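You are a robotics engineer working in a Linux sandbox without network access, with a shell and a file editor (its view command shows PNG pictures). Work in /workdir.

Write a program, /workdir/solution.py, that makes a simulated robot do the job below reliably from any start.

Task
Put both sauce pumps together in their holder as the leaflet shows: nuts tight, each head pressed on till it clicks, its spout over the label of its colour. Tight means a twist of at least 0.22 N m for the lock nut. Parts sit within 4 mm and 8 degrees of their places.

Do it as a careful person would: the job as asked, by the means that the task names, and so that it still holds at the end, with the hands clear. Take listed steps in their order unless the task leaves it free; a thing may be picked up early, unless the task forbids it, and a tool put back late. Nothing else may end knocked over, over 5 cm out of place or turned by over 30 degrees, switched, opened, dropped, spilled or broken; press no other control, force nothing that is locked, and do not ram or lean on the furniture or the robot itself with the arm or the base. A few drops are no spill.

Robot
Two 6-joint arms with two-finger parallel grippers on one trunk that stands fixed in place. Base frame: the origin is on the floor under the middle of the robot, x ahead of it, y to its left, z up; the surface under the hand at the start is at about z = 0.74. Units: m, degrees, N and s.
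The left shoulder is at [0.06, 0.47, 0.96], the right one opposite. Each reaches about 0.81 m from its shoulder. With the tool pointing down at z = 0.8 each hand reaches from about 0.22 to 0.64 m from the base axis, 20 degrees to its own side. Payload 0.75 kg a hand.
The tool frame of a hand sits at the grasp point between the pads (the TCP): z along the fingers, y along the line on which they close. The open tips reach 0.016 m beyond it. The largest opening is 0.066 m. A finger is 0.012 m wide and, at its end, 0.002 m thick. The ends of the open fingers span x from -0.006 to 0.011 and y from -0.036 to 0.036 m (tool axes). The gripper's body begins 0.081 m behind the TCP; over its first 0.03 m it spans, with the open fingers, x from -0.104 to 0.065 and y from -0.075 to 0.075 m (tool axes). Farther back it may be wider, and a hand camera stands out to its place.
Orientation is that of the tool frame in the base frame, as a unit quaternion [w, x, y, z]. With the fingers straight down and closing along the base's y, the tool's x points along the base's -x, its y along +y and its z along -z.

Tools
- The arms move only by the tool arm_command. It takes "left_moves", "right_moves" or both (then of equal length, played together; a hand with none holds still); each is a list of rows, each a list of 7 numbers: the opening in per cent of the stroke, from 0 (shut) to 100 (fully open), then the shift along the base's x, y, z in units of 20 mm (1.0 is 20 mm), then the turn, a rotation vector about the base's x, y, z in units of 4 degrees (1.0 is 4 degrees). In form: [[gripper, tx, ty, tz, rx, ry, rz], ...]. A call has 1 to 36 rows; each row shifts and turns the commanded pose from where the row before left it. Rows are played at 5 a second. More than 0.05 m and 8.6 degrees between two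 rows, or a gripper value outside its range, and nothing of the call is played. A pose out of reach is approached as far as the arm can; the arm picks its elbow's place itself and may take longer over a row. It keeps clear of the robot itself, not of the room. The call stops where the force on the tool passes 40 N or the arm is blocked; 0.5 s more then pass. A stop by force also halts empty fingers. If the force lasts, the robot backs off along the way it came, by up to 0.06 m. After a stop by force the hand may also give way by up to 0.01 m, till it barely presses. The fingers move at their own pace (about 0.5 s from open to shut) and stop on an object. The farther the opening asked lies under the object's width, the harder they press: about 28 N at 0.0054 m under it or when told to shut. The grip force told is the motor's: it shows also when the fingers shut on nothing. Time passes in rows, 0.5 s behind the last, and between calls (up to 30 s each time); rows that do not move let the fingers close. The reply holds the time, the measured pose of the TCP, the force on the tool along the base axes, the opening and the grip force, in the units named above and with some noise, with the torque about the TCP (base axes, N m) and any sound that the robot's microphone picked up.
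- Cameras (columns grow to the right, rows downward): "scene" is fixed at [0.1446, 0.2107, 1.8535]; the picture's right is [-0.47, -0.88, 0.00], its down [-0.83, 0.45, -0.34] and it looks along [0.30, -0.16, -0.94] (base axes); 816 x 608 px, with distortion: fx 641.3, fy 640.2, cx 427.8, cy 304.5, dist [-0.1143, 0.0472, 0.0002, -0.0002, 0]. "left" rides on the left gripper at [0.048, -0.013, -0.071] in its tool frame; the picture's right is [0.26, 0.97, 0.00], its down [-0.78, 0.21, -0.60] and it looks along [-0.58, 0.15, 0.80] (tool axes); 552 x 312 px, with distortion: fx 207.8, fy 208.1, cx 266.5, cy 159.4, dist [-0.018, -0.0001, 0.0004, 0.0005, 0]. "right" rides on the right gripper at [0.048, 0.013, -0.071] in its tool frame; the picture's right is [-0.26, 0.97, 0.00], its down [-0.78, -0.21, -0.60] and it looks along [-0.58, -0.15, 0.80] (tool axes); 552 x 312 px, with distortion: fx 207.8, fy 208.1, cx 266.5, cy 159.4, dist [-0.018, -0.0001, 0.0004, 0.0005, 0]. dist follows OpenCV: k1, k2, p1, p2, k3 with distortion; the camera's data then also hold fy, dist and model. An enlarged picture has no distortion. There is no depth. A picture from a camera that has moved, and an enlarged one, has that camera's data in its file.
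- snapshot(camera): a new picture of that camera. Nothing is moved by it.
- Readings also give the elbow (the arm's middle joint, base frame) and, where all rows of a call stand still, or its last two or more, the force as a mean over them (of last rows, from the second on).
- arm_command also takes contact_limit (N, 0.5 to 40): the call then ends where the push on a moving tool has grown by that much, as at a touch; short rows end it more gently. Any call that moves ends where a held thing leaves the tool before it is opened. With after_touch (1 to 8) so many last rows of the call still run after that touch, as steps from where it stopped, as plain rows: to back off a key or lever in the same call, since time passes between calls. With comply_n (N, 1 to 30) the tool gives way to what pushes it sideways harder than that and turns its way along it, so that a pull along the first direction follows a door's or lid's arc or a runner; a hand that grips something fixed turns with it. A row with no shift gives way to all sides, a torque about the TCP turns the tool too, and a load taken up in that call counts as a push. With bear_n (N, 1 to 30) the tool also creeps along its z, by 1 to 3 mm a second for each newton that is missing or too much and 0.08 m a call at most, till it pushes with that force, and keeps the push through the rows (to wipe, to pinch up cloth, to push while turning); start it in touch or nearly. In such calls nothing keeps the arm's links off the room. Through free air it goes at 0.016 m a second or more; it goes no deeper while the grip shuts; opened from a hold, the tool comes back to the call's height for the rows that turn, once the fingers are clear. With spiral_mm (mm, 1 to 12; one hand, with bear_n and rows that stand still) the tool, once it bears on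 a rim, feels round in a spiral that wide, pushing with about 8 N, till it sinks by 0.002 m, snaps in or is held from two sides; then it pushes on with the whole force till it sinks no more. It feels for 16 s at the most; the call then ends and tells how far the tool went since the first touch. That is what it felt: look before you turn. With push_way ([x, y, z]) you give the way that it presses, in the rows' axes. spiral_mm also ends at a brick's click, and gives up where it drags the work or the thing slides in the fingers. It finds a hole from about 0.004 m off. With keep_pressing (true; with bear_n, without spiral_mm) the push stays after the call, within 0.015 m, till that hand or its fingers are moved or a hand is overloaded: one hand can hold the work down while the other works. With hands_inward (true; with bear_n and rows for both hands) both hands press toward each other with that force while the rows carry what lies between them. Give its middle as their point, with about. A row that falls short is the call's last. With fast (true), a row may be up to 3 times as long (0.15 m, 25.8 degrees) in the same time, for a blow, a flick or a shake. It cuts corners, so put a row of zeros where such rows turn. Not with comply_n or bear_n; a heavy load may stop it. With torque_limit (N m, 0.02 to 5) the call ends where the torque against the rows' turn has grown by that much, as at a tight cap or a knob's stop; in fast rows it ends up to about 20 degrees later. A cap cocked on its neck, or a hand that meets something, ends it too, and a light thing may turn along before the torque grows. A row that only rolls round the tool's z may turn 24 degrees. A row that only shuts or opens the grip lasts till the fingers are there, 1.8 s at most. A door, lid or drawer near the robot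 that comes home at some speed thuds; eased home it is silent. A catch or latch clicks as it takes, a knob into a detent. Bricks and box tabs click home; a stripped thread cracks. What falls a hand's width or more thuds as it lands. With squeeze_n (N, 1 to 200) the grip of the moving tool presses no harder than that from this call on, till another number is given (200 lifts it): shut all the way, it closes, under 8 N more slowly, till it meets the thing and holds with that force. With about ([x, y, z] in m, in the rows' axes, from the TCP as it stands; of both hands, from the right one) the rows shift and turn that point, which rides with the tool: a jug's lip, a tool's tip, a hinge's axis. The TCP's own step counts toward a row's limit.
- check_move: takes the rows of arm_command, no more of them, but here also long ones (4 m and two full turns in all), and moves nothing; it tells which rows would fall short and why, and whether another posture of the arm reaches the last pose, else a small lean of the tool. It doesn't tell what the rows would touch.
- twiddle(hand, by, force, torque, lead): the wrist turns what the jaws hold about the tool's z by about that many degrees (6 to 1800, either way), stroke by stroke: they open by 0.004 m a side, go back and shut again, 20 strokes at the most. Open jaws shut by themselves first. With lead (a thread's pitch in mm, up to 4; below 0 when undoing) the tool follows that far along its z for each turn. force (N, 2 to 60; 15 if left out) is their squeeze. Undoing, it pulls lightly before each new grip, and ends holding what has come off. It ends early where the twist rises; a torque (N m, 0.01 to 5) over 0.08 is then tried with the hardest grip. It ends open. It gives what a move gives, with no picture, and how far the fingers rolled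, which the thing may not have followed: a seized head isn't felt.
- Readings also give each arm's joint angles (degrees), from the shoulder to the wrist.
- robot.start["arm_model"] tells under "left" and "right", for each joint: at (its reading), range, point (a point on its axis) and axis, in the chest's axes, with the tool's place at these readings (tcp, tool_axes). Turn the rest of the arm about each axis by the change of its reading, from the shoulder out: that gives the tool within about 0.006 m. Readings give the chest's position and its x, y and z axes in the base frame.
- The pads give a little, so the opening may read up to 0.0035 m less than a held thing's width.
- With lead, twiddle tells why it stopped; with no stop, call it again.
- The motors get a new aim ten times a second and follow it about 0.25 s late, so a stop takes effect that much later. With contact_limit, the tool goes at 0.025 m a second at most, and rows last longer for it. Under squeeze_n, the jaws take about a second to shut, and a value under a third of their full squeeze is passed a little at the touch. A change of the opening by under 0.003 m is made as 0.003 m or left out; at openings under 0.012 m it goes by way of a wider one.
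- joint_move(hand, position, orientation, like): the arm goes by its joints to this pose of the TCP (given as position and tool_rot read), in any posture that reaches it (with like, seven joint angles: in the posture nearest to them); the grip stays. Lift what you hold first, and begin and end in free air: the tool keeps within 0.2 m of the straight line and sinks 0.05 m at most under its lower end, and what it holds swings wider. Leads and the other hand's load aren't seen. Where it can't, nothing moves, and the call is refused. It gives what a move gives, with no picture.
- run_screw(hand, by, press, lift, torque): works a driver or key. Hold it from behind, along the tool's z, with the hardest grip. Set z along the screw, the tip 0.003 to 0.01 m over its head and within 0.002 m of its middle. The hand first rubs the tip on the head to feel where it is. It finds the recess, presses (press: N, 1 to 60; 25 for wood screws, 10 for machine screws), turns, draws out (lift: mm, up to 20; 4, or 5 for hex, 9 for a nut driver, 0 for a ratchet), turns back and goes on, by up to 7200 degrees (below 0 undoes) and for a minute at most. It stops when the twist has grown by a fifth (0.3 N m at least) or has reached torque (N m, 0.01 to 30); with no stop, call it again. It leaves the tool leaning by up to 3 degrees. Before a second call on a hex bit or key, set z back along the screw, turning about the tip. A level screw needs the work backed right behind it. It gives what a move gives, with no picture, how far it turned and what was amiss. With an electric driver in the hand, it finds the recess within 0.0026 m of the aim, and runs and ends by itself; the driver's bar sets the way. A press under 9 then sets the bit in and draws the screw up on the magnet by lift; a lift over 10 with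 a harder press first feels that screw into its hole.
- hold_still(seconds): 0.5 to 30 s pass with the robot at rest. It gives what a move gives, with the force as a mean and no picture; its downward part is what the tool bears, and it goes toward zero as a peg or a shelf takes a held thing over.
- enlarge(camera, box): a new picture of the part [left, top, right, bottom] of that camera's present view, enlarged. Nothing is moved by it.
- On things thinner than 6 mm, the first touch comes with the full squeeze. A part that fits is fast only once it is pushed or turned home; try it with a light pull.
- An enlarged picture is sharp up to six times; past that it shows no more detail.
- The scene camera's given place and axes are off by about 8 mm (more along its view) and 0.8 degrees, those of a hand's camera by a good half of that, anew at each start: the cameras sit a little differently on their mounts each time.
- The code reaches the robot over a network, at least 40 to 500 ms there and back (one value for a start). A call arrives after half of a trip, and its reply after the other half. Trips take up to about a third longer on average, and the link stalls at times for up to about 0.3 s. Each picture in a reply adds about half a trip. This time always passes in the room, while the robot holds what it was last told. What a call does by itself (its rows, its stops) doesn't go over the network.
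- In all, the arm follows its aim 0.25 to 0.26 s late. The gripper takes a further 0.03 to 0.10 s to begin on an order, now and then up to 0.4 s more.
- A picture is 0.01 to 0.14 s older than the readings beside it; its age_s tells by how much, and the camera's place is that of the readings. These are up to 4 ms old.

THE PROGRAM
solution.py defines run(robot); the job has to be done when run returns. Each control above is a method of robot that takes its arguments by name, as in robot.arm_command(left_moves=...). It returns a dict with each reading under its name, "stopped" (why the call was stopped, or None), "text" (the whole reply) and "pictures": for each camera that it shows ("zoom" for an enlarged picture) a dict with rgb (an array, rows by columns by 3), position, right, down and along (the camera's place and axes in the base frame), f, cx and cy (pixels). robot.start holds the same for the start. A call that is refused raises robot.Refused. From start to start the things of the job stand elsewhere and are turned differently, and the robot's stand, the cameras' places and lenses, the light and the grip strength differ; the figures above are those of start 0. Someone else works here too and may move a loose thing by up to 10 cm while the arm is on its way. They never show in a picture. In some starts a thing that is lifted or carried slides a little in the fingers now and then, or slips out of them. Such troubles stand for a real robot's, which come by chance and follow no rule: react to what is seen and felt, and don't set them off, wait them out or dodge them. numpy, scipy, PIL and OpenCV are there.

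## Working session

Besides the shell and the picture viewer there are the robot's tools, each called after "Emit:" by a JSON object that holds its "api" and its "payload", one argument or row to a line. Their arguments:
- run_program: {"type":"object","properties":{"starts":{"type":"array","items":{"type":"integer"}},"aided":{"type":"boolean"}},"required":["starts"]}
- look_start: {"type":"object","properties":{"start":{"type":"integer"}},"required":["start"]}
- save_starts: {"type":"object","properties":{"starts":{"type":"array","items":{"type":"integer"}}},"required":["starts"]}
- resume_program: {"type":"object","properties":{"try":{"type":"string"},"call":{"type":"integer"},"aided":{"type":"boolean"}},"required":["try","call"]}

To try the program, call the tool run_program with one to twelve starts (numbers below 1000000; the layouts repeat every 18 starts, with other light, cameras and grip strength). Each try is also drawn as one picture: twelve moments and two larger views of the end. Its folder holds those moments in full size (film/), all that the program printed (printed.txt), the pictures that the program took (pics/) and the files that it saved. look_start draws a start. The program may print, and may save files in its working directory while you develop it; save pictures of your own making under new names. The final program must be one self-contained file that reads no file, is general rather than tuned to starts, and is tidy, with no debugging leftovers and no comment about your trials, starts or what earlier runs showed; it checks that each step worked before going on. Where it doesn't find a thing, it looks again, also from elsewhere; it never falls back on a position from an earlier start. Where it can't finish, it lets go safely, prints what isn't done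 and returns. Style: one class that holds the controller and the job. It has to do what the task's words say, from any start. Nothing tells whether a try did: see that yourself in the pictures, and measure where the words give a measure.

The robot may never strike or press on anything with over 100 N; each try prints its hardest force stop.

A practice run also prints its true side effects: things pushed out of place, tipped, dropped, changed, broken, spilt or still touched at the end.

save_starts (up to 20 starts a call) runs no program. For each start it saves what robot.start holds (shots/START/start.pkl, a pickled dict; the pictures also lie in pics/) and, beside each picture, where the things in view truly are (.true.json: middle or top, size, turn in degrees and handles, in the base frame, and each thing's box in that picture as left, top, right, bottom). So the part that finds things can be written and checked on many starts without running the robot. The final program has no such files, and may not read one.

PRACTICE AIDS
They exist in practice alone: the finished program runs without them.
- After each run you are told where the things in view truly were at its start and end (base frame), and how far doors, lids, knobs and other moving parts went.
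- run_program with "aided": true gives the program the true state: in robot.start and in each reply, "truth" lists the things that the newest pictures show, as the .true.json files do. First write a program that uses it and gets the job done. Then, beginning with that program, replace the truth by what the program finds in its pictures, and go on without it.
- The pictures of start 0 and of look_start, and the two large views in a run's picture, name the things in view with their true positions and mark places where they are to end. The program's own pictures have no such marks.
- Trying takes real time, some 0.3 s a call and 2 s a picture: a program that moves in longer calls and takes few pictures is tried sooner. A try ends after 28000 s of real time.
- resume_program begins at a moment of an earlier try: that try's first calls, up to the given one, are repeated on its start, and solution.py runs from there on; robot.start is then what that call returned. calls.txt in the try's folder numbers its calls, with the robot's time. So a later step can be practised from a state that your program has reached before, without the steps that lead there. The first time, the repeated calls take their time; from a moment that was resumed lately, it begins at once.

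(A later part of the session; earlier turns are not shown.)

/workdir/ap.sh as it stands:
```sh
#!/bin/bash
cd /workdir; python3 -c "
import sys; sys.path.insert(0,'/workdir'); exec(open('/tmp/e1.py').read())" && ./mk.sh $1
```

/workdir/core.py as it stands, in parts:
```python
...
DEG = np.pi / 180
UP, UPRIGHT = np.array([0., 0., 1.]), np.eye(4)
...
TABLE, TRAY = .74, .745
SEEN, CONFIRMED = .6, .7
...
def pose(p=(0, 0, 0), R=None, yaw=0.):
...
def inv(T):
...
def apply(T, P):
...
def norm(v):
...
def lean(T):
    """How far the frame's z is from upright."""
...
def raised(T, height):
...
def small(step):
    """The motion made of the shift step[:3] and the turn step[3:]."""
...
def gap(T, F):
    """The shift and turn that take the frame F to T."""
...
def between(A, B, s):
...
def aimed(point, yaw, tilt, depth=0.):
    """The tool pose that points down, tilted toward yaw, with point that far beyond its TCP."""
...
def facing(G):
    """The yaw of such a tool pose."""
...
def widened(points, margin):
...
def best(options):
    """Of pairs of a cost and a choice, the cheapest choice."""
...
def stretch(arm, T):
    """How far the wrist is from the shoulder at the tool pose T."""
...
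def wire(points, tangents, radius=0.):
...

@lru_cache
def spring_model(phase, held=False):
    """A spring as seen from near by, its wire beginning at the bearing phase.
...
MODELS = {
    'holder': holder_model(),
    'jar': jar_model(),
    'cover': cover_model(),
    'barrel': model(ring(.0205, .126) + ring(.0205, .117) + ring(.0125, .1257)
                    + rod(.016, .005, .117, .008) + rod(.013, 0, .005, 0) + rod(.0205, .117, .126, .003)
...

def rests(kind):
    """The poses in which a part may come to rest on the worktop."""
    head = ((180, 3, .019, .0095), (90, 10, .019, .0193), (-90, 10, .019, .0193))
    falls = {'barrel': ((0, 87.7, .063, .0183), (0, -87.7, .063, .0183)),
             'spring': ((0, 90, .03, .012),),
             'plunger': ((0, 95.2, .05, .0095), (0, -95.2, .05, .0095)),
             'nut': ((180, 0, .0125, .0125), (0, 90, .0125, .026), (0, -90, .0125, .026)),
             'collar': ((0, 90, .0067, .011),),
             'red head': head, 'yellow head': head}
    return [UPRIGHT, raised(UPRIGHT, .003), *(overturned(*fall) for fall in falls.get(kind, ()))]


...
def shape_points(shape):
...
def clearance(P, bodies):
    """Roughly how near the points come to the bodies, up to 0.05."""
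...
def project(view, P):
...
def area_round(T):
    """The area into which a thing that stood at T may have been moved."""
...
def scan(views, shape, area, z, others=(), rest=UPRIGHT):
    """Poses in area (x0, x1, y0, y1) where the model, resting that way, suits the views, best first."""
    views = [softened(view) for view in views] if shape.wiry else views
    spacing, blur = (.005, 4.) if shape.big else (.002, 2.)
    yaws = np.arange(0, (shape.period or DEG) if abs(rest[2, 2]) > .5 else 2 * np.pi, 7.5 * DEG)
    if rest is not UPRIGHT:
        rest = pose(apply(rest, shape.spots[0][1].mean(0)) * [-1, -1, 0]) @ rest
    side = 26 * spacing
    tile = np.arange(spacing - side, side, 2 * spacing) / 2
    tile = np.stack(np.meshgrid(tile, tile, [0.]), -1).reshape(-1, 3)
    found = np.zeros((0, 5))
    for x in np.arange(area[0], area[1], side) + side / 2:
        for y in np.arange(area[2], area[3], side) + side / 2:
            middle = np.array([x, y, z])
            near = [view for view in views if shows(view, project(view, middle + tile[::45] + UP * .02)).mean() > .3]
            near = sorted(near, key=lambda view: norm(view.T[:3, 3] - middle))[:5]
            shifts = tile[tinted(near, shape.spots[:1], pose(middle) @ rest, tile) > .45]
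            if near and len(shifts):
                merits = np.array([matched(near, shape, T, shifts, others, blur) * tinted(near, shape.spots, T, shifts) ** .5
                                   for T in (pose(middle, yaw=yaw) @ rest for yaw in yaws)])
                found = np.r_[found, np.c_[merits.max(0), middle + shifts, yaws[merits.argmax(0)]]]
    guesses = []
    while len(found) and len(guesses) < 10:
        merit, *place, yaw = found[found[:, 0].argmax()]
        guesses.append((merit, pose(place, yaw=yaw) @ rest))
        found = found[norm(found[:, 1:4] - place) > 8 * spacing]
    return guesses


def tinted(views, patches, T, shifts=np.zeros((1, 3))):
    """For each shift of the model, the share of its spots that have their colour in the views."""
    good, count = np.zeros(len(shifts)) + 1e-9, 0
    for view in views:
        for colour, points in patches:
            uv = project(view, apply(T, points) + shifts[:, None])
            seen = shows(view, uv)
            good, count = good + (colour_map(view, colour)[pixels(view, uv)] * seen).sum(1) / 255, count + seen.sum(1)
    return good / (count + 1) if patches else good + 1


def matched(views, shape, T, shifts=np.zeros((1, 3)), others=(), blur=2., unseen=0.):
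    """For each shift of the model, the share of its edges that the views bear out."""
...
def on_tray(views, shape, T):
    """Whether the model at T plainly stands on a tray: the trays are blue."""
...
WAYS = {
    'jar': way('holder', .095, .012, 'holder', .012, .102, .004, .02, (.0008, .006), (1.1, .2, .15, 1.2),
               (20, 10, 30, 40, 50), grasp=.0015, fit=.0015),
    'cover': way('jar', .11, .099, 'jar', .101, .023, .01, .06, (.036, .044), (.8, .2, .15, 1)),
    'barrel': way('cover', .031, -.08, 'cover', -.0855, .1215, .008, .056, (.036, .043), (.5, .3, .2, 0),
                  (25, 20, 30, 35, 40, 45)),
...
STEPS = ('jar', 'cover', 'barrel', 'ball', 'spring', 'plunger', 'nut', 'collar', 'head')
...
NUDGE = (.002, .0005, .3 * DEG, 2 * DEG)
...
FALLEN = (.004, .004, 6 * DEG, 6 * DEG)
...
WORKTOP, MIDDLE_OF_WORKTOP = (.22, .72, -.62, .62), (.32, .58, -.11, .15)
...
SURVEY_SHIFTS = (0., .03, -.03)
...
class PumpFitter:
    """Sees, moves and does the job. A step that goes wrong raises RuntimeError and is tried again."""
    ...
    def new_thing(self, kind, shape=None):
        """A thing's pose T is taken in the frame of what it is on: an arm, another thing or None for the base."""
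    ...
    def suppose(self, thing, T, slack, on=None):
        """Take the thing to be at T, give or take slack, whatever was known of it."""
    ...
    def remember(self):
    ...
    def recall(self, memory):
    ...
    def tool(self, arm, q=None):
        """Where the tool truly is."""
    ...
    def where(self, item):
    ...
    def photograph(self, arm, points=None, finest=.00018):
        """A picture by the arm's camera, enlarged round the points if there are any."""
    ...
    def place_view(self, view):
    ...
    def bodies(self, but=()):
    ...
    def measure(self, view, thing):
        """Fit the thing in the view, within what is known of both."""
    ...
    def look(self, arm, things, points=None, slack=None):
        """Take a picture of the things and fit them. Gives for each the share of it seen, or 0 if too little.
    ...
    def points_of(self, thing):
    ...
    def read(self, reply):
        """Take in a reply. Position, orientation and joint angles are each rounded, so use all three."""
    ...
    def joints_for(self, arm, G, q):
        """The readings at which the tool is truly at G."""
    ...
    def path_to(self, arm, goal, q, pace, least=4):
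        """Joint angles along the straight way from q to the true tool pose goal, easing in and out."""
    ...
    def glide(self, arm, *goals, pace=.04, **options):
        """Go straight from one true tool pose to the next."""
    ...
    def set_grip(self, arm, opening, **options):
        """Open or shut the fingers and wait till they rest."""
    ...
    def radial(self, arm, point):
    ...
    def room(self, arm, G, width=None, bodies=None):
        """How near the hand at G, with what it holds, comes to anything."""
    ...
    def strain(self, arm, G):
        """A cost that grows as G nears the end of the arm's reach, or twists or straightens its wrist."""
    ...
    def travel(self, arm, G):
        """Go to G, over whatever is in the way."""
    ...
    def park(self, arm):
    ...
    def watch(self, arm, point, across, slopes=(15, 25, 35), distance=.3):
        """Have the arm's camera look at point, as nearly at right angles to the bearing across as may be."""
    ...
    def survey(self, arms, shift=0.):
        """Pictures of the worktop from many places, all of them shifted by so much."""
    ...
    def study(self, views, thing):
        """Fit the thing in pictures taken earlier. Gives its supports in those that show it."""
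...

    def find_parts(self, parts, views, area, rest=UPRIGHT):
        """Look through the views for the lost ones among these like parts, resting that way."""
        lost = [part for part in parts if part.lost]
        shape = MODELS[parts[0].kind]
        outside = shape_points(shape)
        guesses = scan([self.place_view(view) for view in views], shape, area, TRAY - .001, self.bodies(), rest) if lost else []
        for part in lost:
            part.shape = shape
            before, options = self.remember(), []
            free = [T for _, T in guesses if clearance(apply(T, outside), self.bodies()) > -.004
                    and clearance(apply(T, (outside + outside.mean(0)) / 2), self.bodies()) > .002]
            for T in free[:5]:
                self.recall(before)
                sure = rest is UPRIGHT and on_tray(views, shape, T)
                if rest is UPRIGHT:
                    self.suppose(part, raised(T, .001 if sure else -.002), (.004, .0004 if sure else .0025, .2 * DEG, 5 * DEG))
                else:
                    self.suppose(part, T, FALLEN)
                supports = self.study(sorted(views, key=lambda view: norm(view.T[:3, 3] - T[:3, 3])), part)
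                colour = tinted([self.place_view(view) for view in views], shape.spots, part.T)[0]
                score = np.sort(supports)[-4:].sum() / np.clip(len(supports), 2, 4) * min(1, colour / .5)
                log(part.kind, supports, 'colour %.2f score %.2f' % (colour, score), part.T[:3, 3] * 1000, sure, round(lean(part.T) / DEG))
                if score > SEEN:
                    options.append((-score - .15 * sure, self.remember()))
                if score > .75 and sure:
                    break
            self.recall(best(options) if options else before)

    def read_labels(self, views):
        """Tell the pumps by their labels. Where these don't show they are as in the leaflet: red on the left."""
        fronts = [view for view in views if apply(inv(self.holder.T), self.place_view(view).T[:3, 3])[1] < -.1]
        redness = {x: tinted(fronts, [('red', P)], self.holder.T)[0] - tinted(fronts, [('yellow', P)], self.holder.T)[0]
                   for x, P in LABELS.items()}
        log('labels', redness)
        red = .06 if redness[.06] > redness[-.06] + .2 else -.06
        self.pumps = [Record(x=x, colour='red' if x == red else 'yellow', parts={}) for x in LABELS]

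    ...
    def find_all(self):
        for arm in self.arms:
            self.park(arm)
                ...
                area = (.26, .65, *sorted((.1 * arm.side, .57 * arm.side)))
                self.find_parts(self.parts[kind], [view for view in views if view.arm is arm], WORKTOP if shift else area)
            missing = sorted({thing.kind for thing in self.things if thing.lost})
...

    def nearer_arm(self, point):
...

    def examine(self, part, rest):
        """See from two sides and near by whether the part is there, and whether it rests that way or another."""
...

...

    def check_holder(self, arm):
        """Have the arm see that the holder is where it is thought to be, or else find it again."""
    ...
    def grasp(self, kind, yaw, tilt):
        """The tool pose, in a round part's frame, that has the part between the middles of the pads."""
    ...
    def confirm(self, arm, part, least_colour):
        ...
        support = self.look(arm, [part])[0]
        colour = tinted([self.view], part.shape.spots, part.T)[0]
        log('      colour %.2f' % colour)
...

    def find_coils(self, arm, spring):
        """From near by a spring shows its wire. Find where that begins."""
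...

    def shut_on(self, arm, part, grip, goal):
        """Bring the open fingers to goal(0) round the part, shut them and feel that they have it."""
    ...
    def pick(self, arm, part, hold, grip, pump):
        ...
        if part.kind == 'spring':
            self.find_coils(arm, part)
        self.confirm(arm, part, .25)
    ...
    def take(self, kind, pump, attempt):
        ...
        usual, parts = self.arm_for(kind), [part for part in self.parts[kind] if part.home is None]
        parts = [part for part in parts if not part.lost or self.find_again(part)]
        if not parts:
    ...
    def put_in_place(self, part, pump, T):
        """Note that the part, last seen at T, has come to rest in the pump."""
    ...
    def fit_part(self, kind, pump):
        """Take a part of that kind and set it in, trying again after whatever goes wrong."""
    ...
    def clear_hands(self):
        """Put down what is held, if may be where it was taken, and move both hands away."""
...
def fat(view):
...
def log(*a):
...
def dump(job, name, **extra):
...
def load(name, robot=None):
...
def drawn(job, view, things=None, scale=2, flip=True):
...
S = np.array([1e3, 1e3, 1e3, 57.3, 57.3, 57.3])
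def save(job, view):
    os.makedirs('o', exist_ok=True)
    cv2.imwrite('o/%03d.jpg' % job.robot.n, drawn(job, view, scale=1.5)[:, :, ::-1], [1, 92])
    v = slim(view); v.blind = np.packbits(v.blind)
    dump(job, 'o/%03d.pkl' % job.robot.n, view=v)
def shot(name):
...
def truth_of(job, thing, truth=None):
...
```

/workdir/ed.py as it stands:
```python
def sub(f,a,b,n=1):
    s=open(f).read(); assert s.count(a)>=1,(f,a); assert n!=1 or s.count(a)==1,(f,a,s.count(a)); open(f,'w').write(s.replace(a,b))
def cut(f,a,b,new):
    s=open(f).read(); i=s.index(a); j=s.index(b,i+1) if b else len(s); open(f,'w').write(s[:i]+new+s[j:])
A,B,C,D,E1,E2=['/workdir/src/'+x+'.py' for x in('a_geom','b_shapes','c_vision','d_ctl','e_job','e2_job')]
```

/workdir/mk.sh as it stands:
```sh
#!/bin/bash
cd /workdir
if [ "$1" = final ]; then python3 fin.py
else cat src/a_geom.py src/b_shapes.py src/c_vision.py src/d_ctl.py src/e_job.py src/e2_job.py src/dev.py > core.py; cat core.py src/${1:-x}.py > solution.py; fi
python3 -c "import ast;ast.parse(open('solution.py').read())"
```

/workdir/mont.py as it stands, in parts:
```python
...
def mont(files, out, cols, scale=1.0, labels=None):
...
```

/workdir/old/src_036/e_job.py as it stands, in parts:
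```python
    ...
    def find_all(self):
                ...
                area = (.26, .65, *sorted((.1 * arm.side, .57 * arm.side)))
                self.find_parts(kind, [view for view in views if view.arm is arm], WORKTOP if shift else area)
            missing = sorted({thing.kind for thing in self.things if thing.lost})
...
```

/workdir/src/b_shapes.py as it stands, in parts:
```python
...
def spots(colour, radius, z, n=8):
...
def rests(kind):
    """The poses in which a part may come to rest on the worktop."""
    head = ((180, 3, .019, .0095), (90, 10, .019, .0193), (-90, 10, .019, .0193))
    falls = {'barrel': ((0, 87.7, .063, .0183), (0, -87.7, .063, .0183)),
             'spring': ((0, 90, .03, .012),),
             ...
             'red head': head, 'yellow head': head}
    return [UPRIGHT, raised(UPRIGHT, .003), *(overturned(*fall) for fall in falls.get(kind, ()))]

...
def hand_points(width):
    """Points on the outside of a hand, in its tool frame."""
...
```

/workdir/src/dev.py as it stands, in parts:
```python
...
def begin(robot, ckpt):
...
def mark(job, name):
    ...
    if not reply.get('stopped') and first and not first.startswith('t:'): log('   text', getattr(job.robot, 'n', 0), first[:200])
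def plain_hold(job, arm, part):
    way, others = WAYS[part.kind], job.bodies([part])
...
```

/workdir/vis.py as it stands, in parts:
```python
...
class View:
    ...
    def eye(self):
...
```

```bash
cd /workdir && cat > /tmp/e1.py <<'E'
from ed import *
cut(E1,"    def find_parts(","    def read_labels",'''    def has_room(self, part, T):
        """Whether the part at T would be clear of all that is known."""
        outside, others = shape_points(part.shape), self.bodies([part])
        inside = (outside + outside.mean(0)) / 2
        return clearance(apply(T, outside), others) > -.004 and clearance(apply(T, inside), others) > .002

    def guess(self, kind, views, area, rest=UPRIGHT):
        return scan([self.place_view(view) for view in views], MODELS[kind], area, TRAY - .001, self.bodies(), rest)

    def sightings(self, part, guesses, views, rest=UPRIGHT):
        """Fit a lost part at the likeliest guesses. Each good fit gives a cost, and a pose with what is then known."""
        part.shape = shape = MODELS[part.kind]
        before, options = self.remember(), []
        for T in [T for _, T in guesses if self.has_room(part, T)][:5]:
            sure = rest is UPRIGHT and on_tray(views, shape, T)
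            if rest is UPRIGHT:
                self.suppose(part, raised(T, .001 if sure else -.002), (.004, .0004 if sure else .0025, .2 * DEG, 5 * DEG))
            else:
                self.suppose(part, T, FALLEN)
            supports = self.study(sorted(views, key=lambda view: norm(view.T[:3, 3] - T[:3, 3])), part)
            colour = tinted([self.place_view(view) for view in views], shape.spots, part.T)[0]
            score = np.sort(supports)[-4:].sum() / np.clip(len(supports), 2, 4) * min(1, colour / .5)
            log(part.kind, supports, 'colour %.2f score %.2f' % (colour, score), part.T[:3, 3] * 1000, sure, round(lean(part.T) / DEG))
            good = score > SEEN and self.has_room(part, part.T)
            if good:
                options.append((-score - .15 * sure, (part.T, self.remember())))
            self.recall(before)
            if good and score > .75 and sure:
                break
        return options

    def find_parts(self, kind, views, area):
        """Look through the views for the parts of that kind that have not been found yet."""
        lost = [part for part in self.parts[kind] if part.lost]
        guesses = self.guess(kind, views, area) if lost else []
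        for part in lost:
            options = self.sightings(part, guesses, views)
            if options:
                self.recall(best(options)[1])

''')
sub(E1,"self.find_parts(self.parts[kind], [view","self.find_parts(kind, [view")
cut(E1,"    def examine(","    def check_holder",'''    def find_coils(self, view, spring):
        """From near by a spring shows its wire. Find where that begins."""
        options = []
        for phase in np.arange(16) * np.pi / 8:
            spring.shape = spring_model(phase)
            result = self.measure(view, spring)
            options.append((-result.merit if result else 0, phase))
        log('      coils', np.array([o[0] for o in options]))
        spring.phase = best(options)
        spring.shape = spring_model(spring.phase)

    def examine(self, part, T, rest):
        """See from two sides and near by whether the part is at T, and whether it rests that way or another."""
        self.suppose(part, T, FALLEN)
        points, views = self.points_of(part), []
        middle = (points.min(0) + points.max(0)) / 2
        arm = self.nearer_arm(middle)
        for aside in (55 * DEG, -55 * DEG):
            self.watch(arm, middle, self.radial(arm, middle) + aside, (45, 55, 65), .18 + part.shape.extent)
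            views.append(self.photograph(arm, widened(points, .02)))
        before, options = self.remember(), []
        for other in rests(part.kind):
            self.recall(before)
            self.suppose(part, T @ inv(rest) @ other, NUDGE if other is UPRIGHT else FALLEN)
            if part.kind == 'spring':
                self.find_coils(views[0], part)
            supports = self.study(views, part)
            log('  examine', supports, part.T[:3, 3] * 1000, round(lean(part.T) / DEG), truth_of(self, part))
            if supports.sum() > 2 * CONFIRMED:
                options.append((-supports.mean() - .03 * (other is UPRIGHT), self.remember()))
        self.recall(best(options) if options else before)
        for view in views:  # log
            save(self, self.place_view(view), view is views[0])
        part.lost = not options

    def find_again(self, part, attempt):
        """Look for a lost part, standing or fallen over, first round its last place. Tells whether it was found."""
        last = part.T
        plans = (([self.nearer_arm(last[:3, 3])], area_round(last)), (self.arms, WORKTOP))
        for round_, (arms, area) in enumerate(plans, attempt):
            views = self.survey(arms, SURVEY_SHIFTS[round_ % 3])
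            options = [(cost, T, rest) for rest in rests(part.kind)
                       for cost, (T, _) in self.sightings(part, self.guess(part.kind, views, area, rest), views, rest)]
            for _, T, rest in sorted(options, key=lambda option: option[0])[:4]:
                self.examine(part, T, rest)
                if not part.lost:
                    return True
        part.T = last
        return False

''')
cut(E2,"    def find_coils(","    def shut_on","")
sub(E2,"self.find_coils(arm, part)","self.find_coils(self.photograph(arm, widened(self.points_of(part), .012)), part)")
sub(E2,"self.find_again(part)]","self.find_again(part, attempt)]")
sub(B,"def rests(kind):","@lru_cache\ndef rests(kind):")
sub('/workdir/src/dev.py',"def save(job, view):\n    os.makedirs('o', exist_ok=True)\n    cv2.imwrite('o/%03d.jpg' % job.robot.n,","def save(job, view, first=False):\n    os.makedirs('o', exist_ok=True); n = job.robot.n - first\n    cv2.imwrite('o/%03d.jpg' % n,")
sub('/workdir/src/dev.py',"dump(job, 'o/%03d.pkl' % job.robot.n, view=v)","dump(job, 'o/%03d.pkl' % n, view=v)")
E
./ap.sh x && cat > t17.py <<'E'
# offline: find the fallen parts in the survey views of the drop test
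import core,sys,glob,re
from core import *
core.log=lambda *a: print('    ',*a) if '-v' in sys.argv else None
core.save=lambda *a: None
from mont import mont
ims=[];ls=[]
for d in sorted(glob.glob('runs/038_*')):
    if sys.argv[1] not in ('all',d[14:]): continue
    job,e=load(d+'/views.pkl'); views=[fat(v) for v in e['views']]
    job.robot=Record(truth=e['truth'],n=0)
    for part in [t for t in job.things if t.lost and (len(sys.argv)<3 or sys.argv[2] in t.kind)]:
        t0=time.process_time(); arm=job.nearer_arm(part.T[:3,3]); vs=[v for v in views if v.arm is arm]; area=area_round(part.T)
        mem=job.remember(); out=[]
        opts=[(c,T,i) for i,rest in enumerate(rests(part.kind)) for c,(T,_) in job.sightings(part,job.guess(part.kind,vs,area,rest),vs,rest)]
        for c,T,i in sorted(opts,key=lambda o:o[0])[:3]:
            job.suppose(part,T,FALLEN)
            out.append('%d:%.2f l%.0f %s'%(i,-c,lean(part.T)/DEG,truth_of(job,part)))
            v=min(vs,key=lambda v:norm(project(v,job.points_of(part).mean(0))-v.centre)+500*norm(v.T[:3,3]-part.T[:3,3])); im=drawn(job,v,[part],2,False); c=(project(v,job.points_of(part).mean(0))*2).astype(int)
            im=np.pad(im,((400,400),(400,400),(0,0))); ims.append(im[c[1]+300:c[1]+500,c[0]+300:c[0]+500]); ls.append('%s %s %d'%(d[14:],part.kind,i))
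        job.recall(mem)
        print(d[14:],part.kind,'%.0fs'%(time.process_time()-t0),' | '.join(out),flush=True)
mont(ims,'v/f%s.png'%sys.argv[1],6,1,ls)
E
python3 t17.py all barrel -v; python3 mont.py v/a.png 3 .6 runs/038_start0/o/072.jpg runs/038_start2/o/071.jpg runs/038_start6/o/072.jpg
```

```text
     barrel [0.38 0.35 0.31 0.4  0.37] colour 0.56 score 0.38 [ 679.47 -584.95  742.  ] False 0
     barrel [0.59 0.4  0.34 0.48 0.42] colour 0.50 score 0.47 [ 631.47 -596.95  742.  ] False 0
     barrel [0.34 0.4  0.4  0.4  0.49 0.44] colour 0.54 score 0.44 [ 579.47 -444.95  742.  ] False 0
     barrel [0.36 0.39 0.4  0.48 0.43 0.4 ] colour 0.54 score 0.43 [ 641.47 -446.95  742.  ] False 0
     barrel [0.36 0.33 0.43 0.39] colour 0.53 score 0.38 [ 613.47 -600.95  742.  ] False 0
     barrel [0.43 0.35 0.41 0.39 0.4 ] colour 0.50 score 0.41 [ 671.47 -582.95  747.  ] False 0
     barrel [0.56 0.43 0.41 0.46 0.43] colour 0.53 score 0.47 [ 637.47 -596.95  747.  ] False 0
     barrel [0.31 0.44 0.44 0.47 0.45 0.39] colour 0.53 score 0.45 [ 577.47 -444.95  747.  ] False 0
     barrel [0.37 0.37 0.45 0.43] colour 0.49 score 0.39 [ 619.47 -596.95  747.  ] False 0
     barrel [0.39 0.37 0.42 0.48 0.43 0.46] colour 0.55 score 0.45 [ 637.47 -444.95  747.  ] False 0
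     barrel [0.63 0.53 0.55 0.53 0.5  0.54] colour 0.51 score 0.56 [ 495.46 -356.7   760.57] False 87
     barrel [0.68 0.36 0.49 0.49 0.44 0.54] colour 0.49 score 0.54 [ 518.37 -532.62  765.74] False 87
     barrel [0.59 0.83 0.   0.38 0.38 0.68] colour 0.49 score 0.61 [ 582.2  -559.53  760.15] False 90
     barrel [0.56 0.64 0.56] colour 0.55 score 0.59 [ 497.11 -668.58  755.72] False 84
     barrel [0.44 0.58 0.36 0.5  0.61 0.43] colour 0.49 score 0.52 [ 534.73 -562.27  752.37] False 101
     barrel [0.63 0.53 0.55 0.53 0.5  0.54] colour 0.51 score 0.56 [ 495.46 -356.7   760.57] False 87
     barrel [0.68 0.36 0.49 0.49 0.44 0.54] colour 0.49 score 0.54 [ 518.37 -532.62  765.74] False 87
     barrel [0.59 0.83 0.   0.38 0.38 0.68] colour 0.49 score 0.61 [ 582.2  -559.53  760.15] False 90
     barrel [0.56 0.64 0.56] colour 0.55 score 0.59 [ 497.11 -668.58  755.72] False 84
     barrel [0.44 0.58 0.36 0.5  0.61 0.43] colour 0.49 score 0.52 [ 534.73 -562.27  752.37] False 101
0 barrel 69s 2:0.61 l90 T[-111 84 7 y-172 t91 z0.740] | 3:0.61 l90 T[-111 84 7 y-172 t91 z0.740]
     barrel [0.42 0.45 0.42 0.38 0.53 0.49] colour 0.46 score 0.43 [ 598.96 -471.97  742.  ] False 0
     barrel [0.45 0.4  0.48 0.49 0.42 0.5 ] colour 0.53 score 0.48 [ 590.96 -421.97  742.  ] False 0
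     barrel [0.41 0.44 0.38 0.55 0.42 0.41] colour 0.53 score 0.46 [ 674.96 -573.97  742.  ] False 0
     barrel [0.38 0.43 0.47 0.37 0.57 0.42] colour 0.47 score 0.44 [ 604.96 -491.97  742.  ] False 0
     barrel [0.44 0.41 0.42 0.51 0.51] colour 0.50 score 0.47 [ 592.96 -557.97  742.  ] False 0
     barrel [0.54 0.55 0.48 0.51 0.6  0.41] colour 0.39 score 0.42 [ 593.68 -470.13  744.79] False 5
     barrel [0.37 0.44 0.47 0.6  0.43 0.45] colour 0.48 score 0.47 [ 680.03 -569.3   749.78] False 5
     barrel [0.45 0.51 0.46 0.55 0.55 0.53] colour 0.54 score 0.53 [ 586.96 -419.97  747.  ] False 0
     barrel [0.49 0.51 0.45 0.53 0.6  0.55] colour 0.41 score 0.45 [ 596.96 -451.97  747.  ] False 0
     barrel [0.45 0.46 0.47 0.51 0.53 0.52] colour 0.46 score 0.47 [ 600.96 -487.97  747.  ] False 0
     barrel [0.64 0.68 0.66 0.6 ] colour 0.48 score 0.62 [ 658.37 -512.99  767.15] False 88
     barrel [0.52 0.4  0.71 0.47 0.4  0.58] colour 0.49 score 0.56 [ 663.49 -581.37  765.6 ] False 86
     barrel [0.61 0.53 0.66 0.55 0.56 0.64 0.61] colour 0.16 score 0.21 [ 388.19 -414.59  759.63] False 92
     barrel [0.64 0.64 0.6  0.54 0.64 0.59] colour 0.51 score 0.63 [ 553.58 -390.41  762.3 ] False 102
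     barrel [0.55 0.58 0.63 0.66 0.49 0.57] colour 0.51 score 0.61 [ 587.35 -284.27  766.73] False 90
     barrel [0.64 0.68 0.66 0.6 ] colour 0.48 score 0.62 [ 658.37 -512.99  767.15] False 88
     barrel [0.64 0.64 0.53 0.6  0.64 0.59] colour 0.51 score 0.63 [ 553.58 -390.41  762.3 ] False 102
     barrel [0.61 0.53 0.66 0.55 0.56 0.64 0.61] colour 0.16 score 0.21 [ 388.19 -414.59  759.63] False 92
     barrel [0.52 0.48 0.69 0.47 0.42 0.58] colour 0.49 score 0.56 [ 661.81 -581.48  765.95] False 86
     barrel [0.55 0.58 0.63 0.66 0.49 0.57] colour 0.51 score 0.61 [ 587.35 -284.27  766.73] False 90
2 barrel 76s 2:0.63 l102 T[-19 3 17 y177 t80 z0.726] | 3:0.63 l102 T[-19 3 17 y177 t80 z0.726] | 2:0.62 l88 T[-139 129 -3 y177 t80 z0.726]
     barrel [0.35 0.46 0.46 0.45 0.32 0.42] colour 0.49 score 0.44 [ 530.15 -345.3   745.  ] True 0
     barrel [0.39 0.36 0.36 0.41 0.   0.39] colour 0.55 score 0.39 [ 586.15 -419.3   742.  ] False 0
     barrel [0.37 0.5  0.33 0.35 0.3 ] colour 0.50 score 0.39 [ 600.15 -557.3   742.  ] False 0
     barrel [0.36 0.44 0.46 0.45 0.35 0.34 0.45] colour 0.46 score 0.41 [ 516.15 -337.3   745.  ] True 0
     barrel [0.41 0.33 0.39 0.38 0.31] colour 0.48 score 0.36 [ 494.15 -487.3   742.  ] False 0
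     barrel [0.4  0.5  0.41 0.5  0.58 0.5 ] colour 0.49 score 0.51 [ 528.15 -345.3   747.  ] False 0
     barrel [0.36 0.44 0.39 0.43 0.46 0.41] colour 0.54 score 0.43 [ 584.15 -415.3   747.  ] False 0
     barrel [0.33 0.48 0.51 0.43 0.4 ] colour 0.50 score 0.45 [ 598.15 -555.3   747.  ] False 0
     barrel [0.37 0.38 0.39 0.35 0.43] colour 0.49 score 0.39 [ 492.15 -485.3   747.  ] False 0
     barrel [0.42 0.44 0.41 0.48 0.48 0.56 0.54] colour 0.45 score 0.47 [ 514.15 -335.3   747.  ] False 0
     barrel [0.47 0.73 0.5  0.45 0.63] colour 0.50 score 0.58 [ 545.42 -616.07  758.24] False 102
     barrel [0.32 0.32 0.66 0.31 0.4  0.37] colour 0.49 score 0.43 [ 650.68 -583.15  766.6 ] False 84
     barrel [0.5  0.75 0.5  0.44 0.65] colour 0.51 score 0.60 [ 548.98 -621.47  755.57] False 103
     barrel [0.36 0.   0.52 0.5  0.43] colour 0.50 score 0.45 [ 540.33 -589.61  759.77] False 88
     barrel [0.   0.   0.5  0.76 0.43 0.61 0.   0.3 ] colour 0.50 score 0.57 [ 510.76 -241.01  763.91] False 73
     barrel [0.47 0.73 0.5  0.45 0.63] colour 0.50 score 0.58 [ 545.31 -615.38  758.36] False 102
     barrel [0.49 0.76 0.49 0.44 0.65] colour 0.51 score 0.60 [ 548.9  -620.85  755.66] False 103
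     barrel [0.32 0.32 0.66 0.31 0.4  0.37] colour 0.49 score 0.43 [ 650.68 -583.15  766.6 ] False 84
     barrel [0.37 0.   0.5  0.49 0.43] colour 0.50 score 0.45 [ 540.33 -587.61  759.77] False 88
     barrel [0.   0.   0.5  0.76 0.43 0.61 0.   0.3 ] colour 0.50 score 0.57 [ 510.76 -241.01  763.91] False 73
6 barrel 60s 
```

View /workdir/v/fall.png

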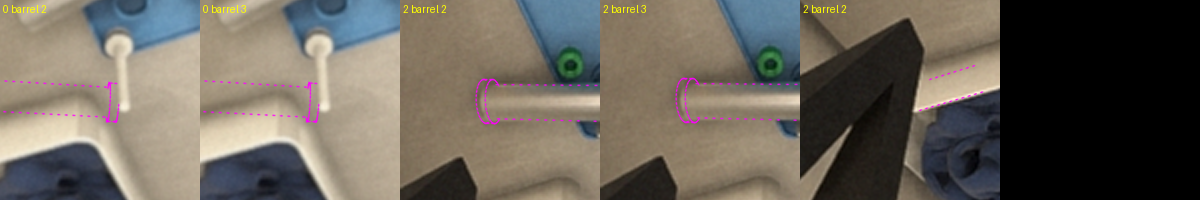

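View /workdir/v/a.png

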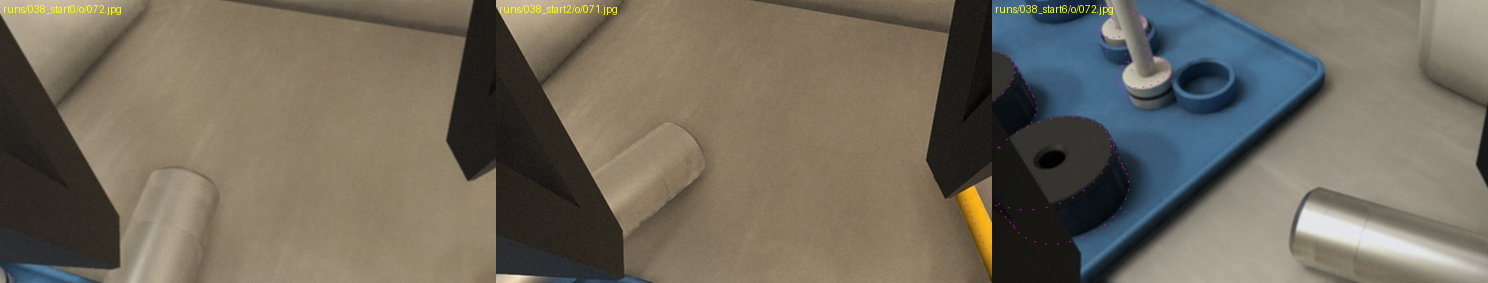

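```bash
cd /workdir && cat > /tmp/e1.py <<'E'
from ed import *
cut(B,"    falls = {'barrel'","    return [UPRIGHT",'''    falls = {'barrel': [(0, 87.7, .063, .0183)], 'spring': [(0, 90, .03, .012)], 'plunger': [(0, 95.2, .05, .0095)],
             'nut': [(180, 0, .0125, .0125), (0, 90, .0125, .026)], 'collar': [(0, 90, .0067, .011)],
             'red head': head, 'yellow head': head}
''')
sub(B,"head = ((180, 3, .019, .0095), (90, 10, .019, .0193), (-90, 10, .019, .0193))","head = [(180, 3, .019, .0095), (90, 10, .019, .0193), (-90, 10, .019, .0193)]")
sub(C,"""    yaws = np.arange(0, (shape.period or DEG) if abs(rest[2, 2]) > .5 else 2 * np.pi, 7.5 * DEG)
    if rest is not UPRIGHT:
        rest = pose(apply(rest, shape.spots[0][1].mean(0)) * [-1, -1, 0]) @ rest
""","""    yaws = np.arange(0, shape.period or DEG, 7.5 * DEG) if abs(rest[2, 2]) > .5 else np.arange(0, 360, 5) * DEG
    patches = colours(shape, rest)
""")
sub(C,"""            shifts = tile[tinted(near, shape.spots[:1], pose(middle) @ rest, tile) > .45]
            if near and len(shifts):
                merits = np.array([matched(near, shape, T, shifts, others, blur) * tinted(near, shape.spots, T, shifts) ** .5
                                   for T in (pose(middle, yaw=yaw) @ rest for yaw in yaws)])
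""","""            poses = [pose(middle, yaw=yaw) @ rest for yaw in yaws]
            shifts = tile[np.max([tinted(near, patches[:1], T, tile) for T in poses[::6]], 0) > .45]
            if near and len(shifts):
                merits = np.array([matched(near, shape, T, shifts, others, blur) * tinted(near, patches, T, shifts) ** .5
                                   for T in poses])
""")
sub(C,"def tinted(views","""def colours(shape, T):
    \"\"\"The model's spots that count at T. Those that mark a hole in its top show only while it stands.\"\"\"
    return shape.spots if lean(T) < 45 * DEG else [spot for spot in shape.spots if spot[0] == shape.spots[0][0]]


def tinted(views""")
sub(E1,"for view in views], shape.spots, part.T)[0]","for view in views], colours(shape, part.T), part.T)[0]")
sub(E2,"tinted([self.view], part.shape.spots, part.T)[0]","tinted([self.view], colours(part.shape, part.T), part.T)[0]")
sub(E1,"""        for other in rests(part.kind):
            self.recall(before)
            self.suppose(part, T @ inv(rest) @ other,""","""        for yaw, other in product((0, np.pi), rests(part.kind)):
            self.recall(before)
            self.suppose(part, T @ inv(rest) @ pose(yaw=yaw) @ other,""")
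E
./ap.sh x && (python3 t17.py all barrel -v | grep -v "False 0$\|True 0$")
```

```text
     barrel [0.62 0.52 0.54 0.54 0.51 0.51] colour 0.98 score 0.55 [ 497.4  -357.09  759.29] False 86
     barrel [0.7  0.45 0.4  0.37 0.37 0.85] colour 0.98 score 0.60 [ 582.58 -558.19  762.06] False 89
     barrel [0.43 0.43 0.5  0.61 0.49 0.45] colour 0.98 score 0.51 [ 510.14 -532.66  761.93] False 88
     barrel [0.59 0.57 0.64 0.35] colour 0.88 score 0.54 [ 651.04 -522.28  762.3 ] False 83
     barrel [0.58 0.59 0.45 0.37] colour 0.97 score 0.50 [ 631.98 -510.24  759.77] False 88
0 barrel 55s 
     barrel [0.54 0.55 0.48 0.51 0.6  0.41] colour 0.39 score 0.42 [ 593.68 -470.13  744.79] False 5
     barrel [0.37 0.44 0.47 0.6  0.43 0.45] colour 0.48 score 0.47 [ 680.03 -569.3   749.78] False 5
     barrel [0.65 0.67 0.65 0.58] colour 0.95 score 0.64 [ 657.03 -512.38  767.87] False 89
     barrel [0.61 0.8  0.63 0.54 0.52 0.57] colour 0.97 score 0.66 [ 651.13 -478.14  769.71] False 89
     barrel [0.66 0.64 0.66 0.59] colour 0.92 score 0.64 [ 666.18 -518.17  762.43] False 87
     barrel [0.52 0.47 0.69 0.46 0.39 0.58] colour 0.98 score 0.56 [ 662.33 -581.56  765.77] False 85
2 barrel 56s 2:0.66 l89 T[-132 94 -4 y177 t80 z0.726] | 2:0.64 l89 T[-139 128 -3 y177 t80 z0.726] | 2:0.64 l87 T[-146 134 0 y177 t80 z0.726]
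     barrel [0.55 0.6  0.58 0.6 ] colour 0.97 score 0.58 [ 497.35 -485.4   759.01] False 89
     barrel [0.53 0.56 0.58 0.62] colour 0.97 score 0.57 [ 494.91 -470.66  758.91] False 84
     barrel [0.63 0.56 0.69 0.6 ] colour 0.97 score 0.62 [ 507.86 -501.74  753.18] False 94
     barrel [0.51 0.45 0.57 0.63] colour 0.97 score 0.54 [ 520.31 -477.62  754.6 ] False 85
     barrel [0.53 0.55 0.5  0.55] colour 0.97 score 0.53 [ 470.67 -492.78  759.77] False 88
6 barrel 56s 2:0.62 l94 T[-14 10 9 y9 t88 z0.731]
```

View /workdir/v/fall.png

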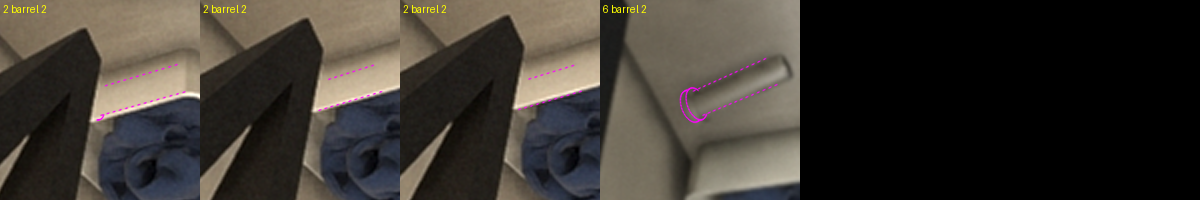

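```bash
cd /workdir && python3 - <<'E'
s=open('src/dev.py').read()
a=s.index('def plain_hold')
s=s[:a]+'''def drop(job, arm, rng, tumble):
    """dev: let the held part fall near where it was taken, from a rolled hand"""
    part = arm.load; at = job.where(part)[:3, 3]; others = job.bodies([part])
    for _ in range(300):
        p = at[:2] + rng.uniform(-.06, .06, 2); h = rng.uniform(.02, .09) + WAYS[part.kind].height
        G = aimed((p[0], p[1], .75 + h), job.radial(arm, at) + rng.uniform(-.4, .4), 20 * DEG)
        G2 = G @ small(np.r_[0, 0, 0, rng.choice([-1, 1]) * tumble * DEG * rng.uniform(.75, 1), 0, 0])
        path = np.array(job.path_to(arm, G2, job.joints_for(arm, G, arm.q), .02))
        Gs = [between(G, G2, s) for s in np.linspace(0, 1, 6)]
        low = min(apply(F, np.r_[hand_points(.066), apply(part.T, shape_points(part.shape)), [[0, 0, -.22]]])[:, 2].min() for F in Gs)
        under = np.r_[(G2 @ part.T)[:2, 3], .76] + spots('', .02, 0)[0][1]
        if low > .775 and min(job.room(arm, F, .066) for F in Gs) > .015 and job.strain(arm, G) < 3 and max(stretch(arm, F) for F in Gs) < .57 and path[:, 4].min() > 25 * DEG and path[:, 4].max() < 110 * DEG and abs(path[:, [3, 5]]).max() < 150 * DEG and clearance(under, others) > .01: break
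    else: log('no drop place'); return
    job.travel(arm, G); job.glide(arm, G2, pace=.03)
    T = job.where(part); arm.load = None
    job.set_grip(arm, .066); job.robot.hold_still(seconds=1.5)
    part.T, part.on, part.lost = T, None, True
    log('SPILL', part.kind, T[:3, 3] * 1000, 'h %.2f' % h)
    job.glide(arm, raised(G2, .03), raised(G, .04), pace=.03)
    raise RuntimeError('dropped on purpose')
def plan_drops(kinds, seed):
    rng, lift, todo = np.random.default_rng(seed), PumpFitter.lift_clear, list(kinds)
    def lift_clear(job, arm, pump):
        lift(job, arm, pump); kind = arm.load.kind
        if kind in todo and arm.grip is WAYS[kind]:
            todo.remove(kind); drop(job, arm, rng, 75 if kind in ('nut', 'cover', 'collar') or 'head' in kind else 20 if kind == 'jar' else 35)
    PumpFitter.lift_clear = lift_clear
SEED = int(os.getcwd().split('start')[-1]) if 'start' in os.getcwd() else 0
'''
open('src/dev.py','w').write(s)
E
cat > src/hv.py <<'E'
class Over(Exception): pass
def run(robot):
    job = begin(robot, None)
    try:
        job.find_all(); mark(job, 'found')
        pump = job.pumps[0]
        for step in STEPS[:-1]: job.put_in_place(job.new_thing(step), pump, np.eye(4))
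        for t in pump.parts.values(): t.lost = True
        kinds = [['red head', 'nut', 'plunger'], ['yellow head', 'collar', 'spring'], ['red head', 'spring', 'barrel']][SEED % 3]
        plan_drops(kinds, SEED)
        def bring(job, arm, part, pump, attempt):
            log('HOLDING', arm.name, part.kind, 'usual' if arm.taken_at is not None else 'handed', gap(inv(part.T), job.grasp(part.kind, facing(inv(part.T)), np.pi - lean(inv(part.T)))) * S)
            job.travel(arm, aimed((.36, .16 * arm.side, 1.0), -.5 * arm.side, 30 * DEG))
            job.watch(job.other(arm), job.where(part)[:3, 3], facing(job.tool(arm)))
            job.look(arm, [part]); job.look(job.other(arm), [part]); job.park(job.other(arm))
            raise Over
        PumpFitter.bring = bring
        for kind in kinds:
            job.parts[kind] = job.parts[kind][:1]
            try: job.fit_part(kind, pump)
            except Over: pass
            except (RuntimeError, LookupError) as e: log('FAILED', kind, e)
            for arm in job.arms: arm.taken_at = None
            job.clear_hands()
            mark(job, kind.replace(' ', '_'))
    except Exception:
        log(traceback.format_exc())
E
./mk.sh hv && timeout 200 python3 mock2.py red_head 0 1 | cut -c1-150
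```

```text
red head 2 0 [ 0.38 -0.35  0.77]
       meeting 72 cost 0.9
       spare hold right 2.2152927449664164 (0.05, 0, 0.018) 15
       meeting 72 cost 0.9
   t 178 calls 47 cpu 7 stretch 0.578 minpitch 33 hands 0.058 ('right', ['watch', 'travel', 'glide'], array([ 0.36, -0.09,  1.02])) roll 77 spin 108 
red head 3 0 [ 0.49 -0.44  0.76]
       meeting 28 cost 2.2
       spare hold right 1.3752059261395335 (0.05, 0, 0.018) 15
       meeting 28 cost 2.2
   t 183 calls 47 cpu 6 stretch 0.567 minpitch 32 hands 0.062 ('left', ['hand_over', 'take_over', 'glide'], array([0.36, 0.02, 1.12])) roll 64 spin 11
red head 4 0 [ 0.34 -0.35  0.76]
       meeting 28 cost 1.1
       spare hold right 0.23486175055371705 (0.05, 0, 0.018) 15
       meeting 28 cost 1.1
   t 168 calls 47 cpu 5 stretch 0.571 minpitch 32 hands 0.060 ('right', ['watch', 'travel', 'glide'], array([ 0.33, -0.18,  1.01])) roll 48 spin 108 
```

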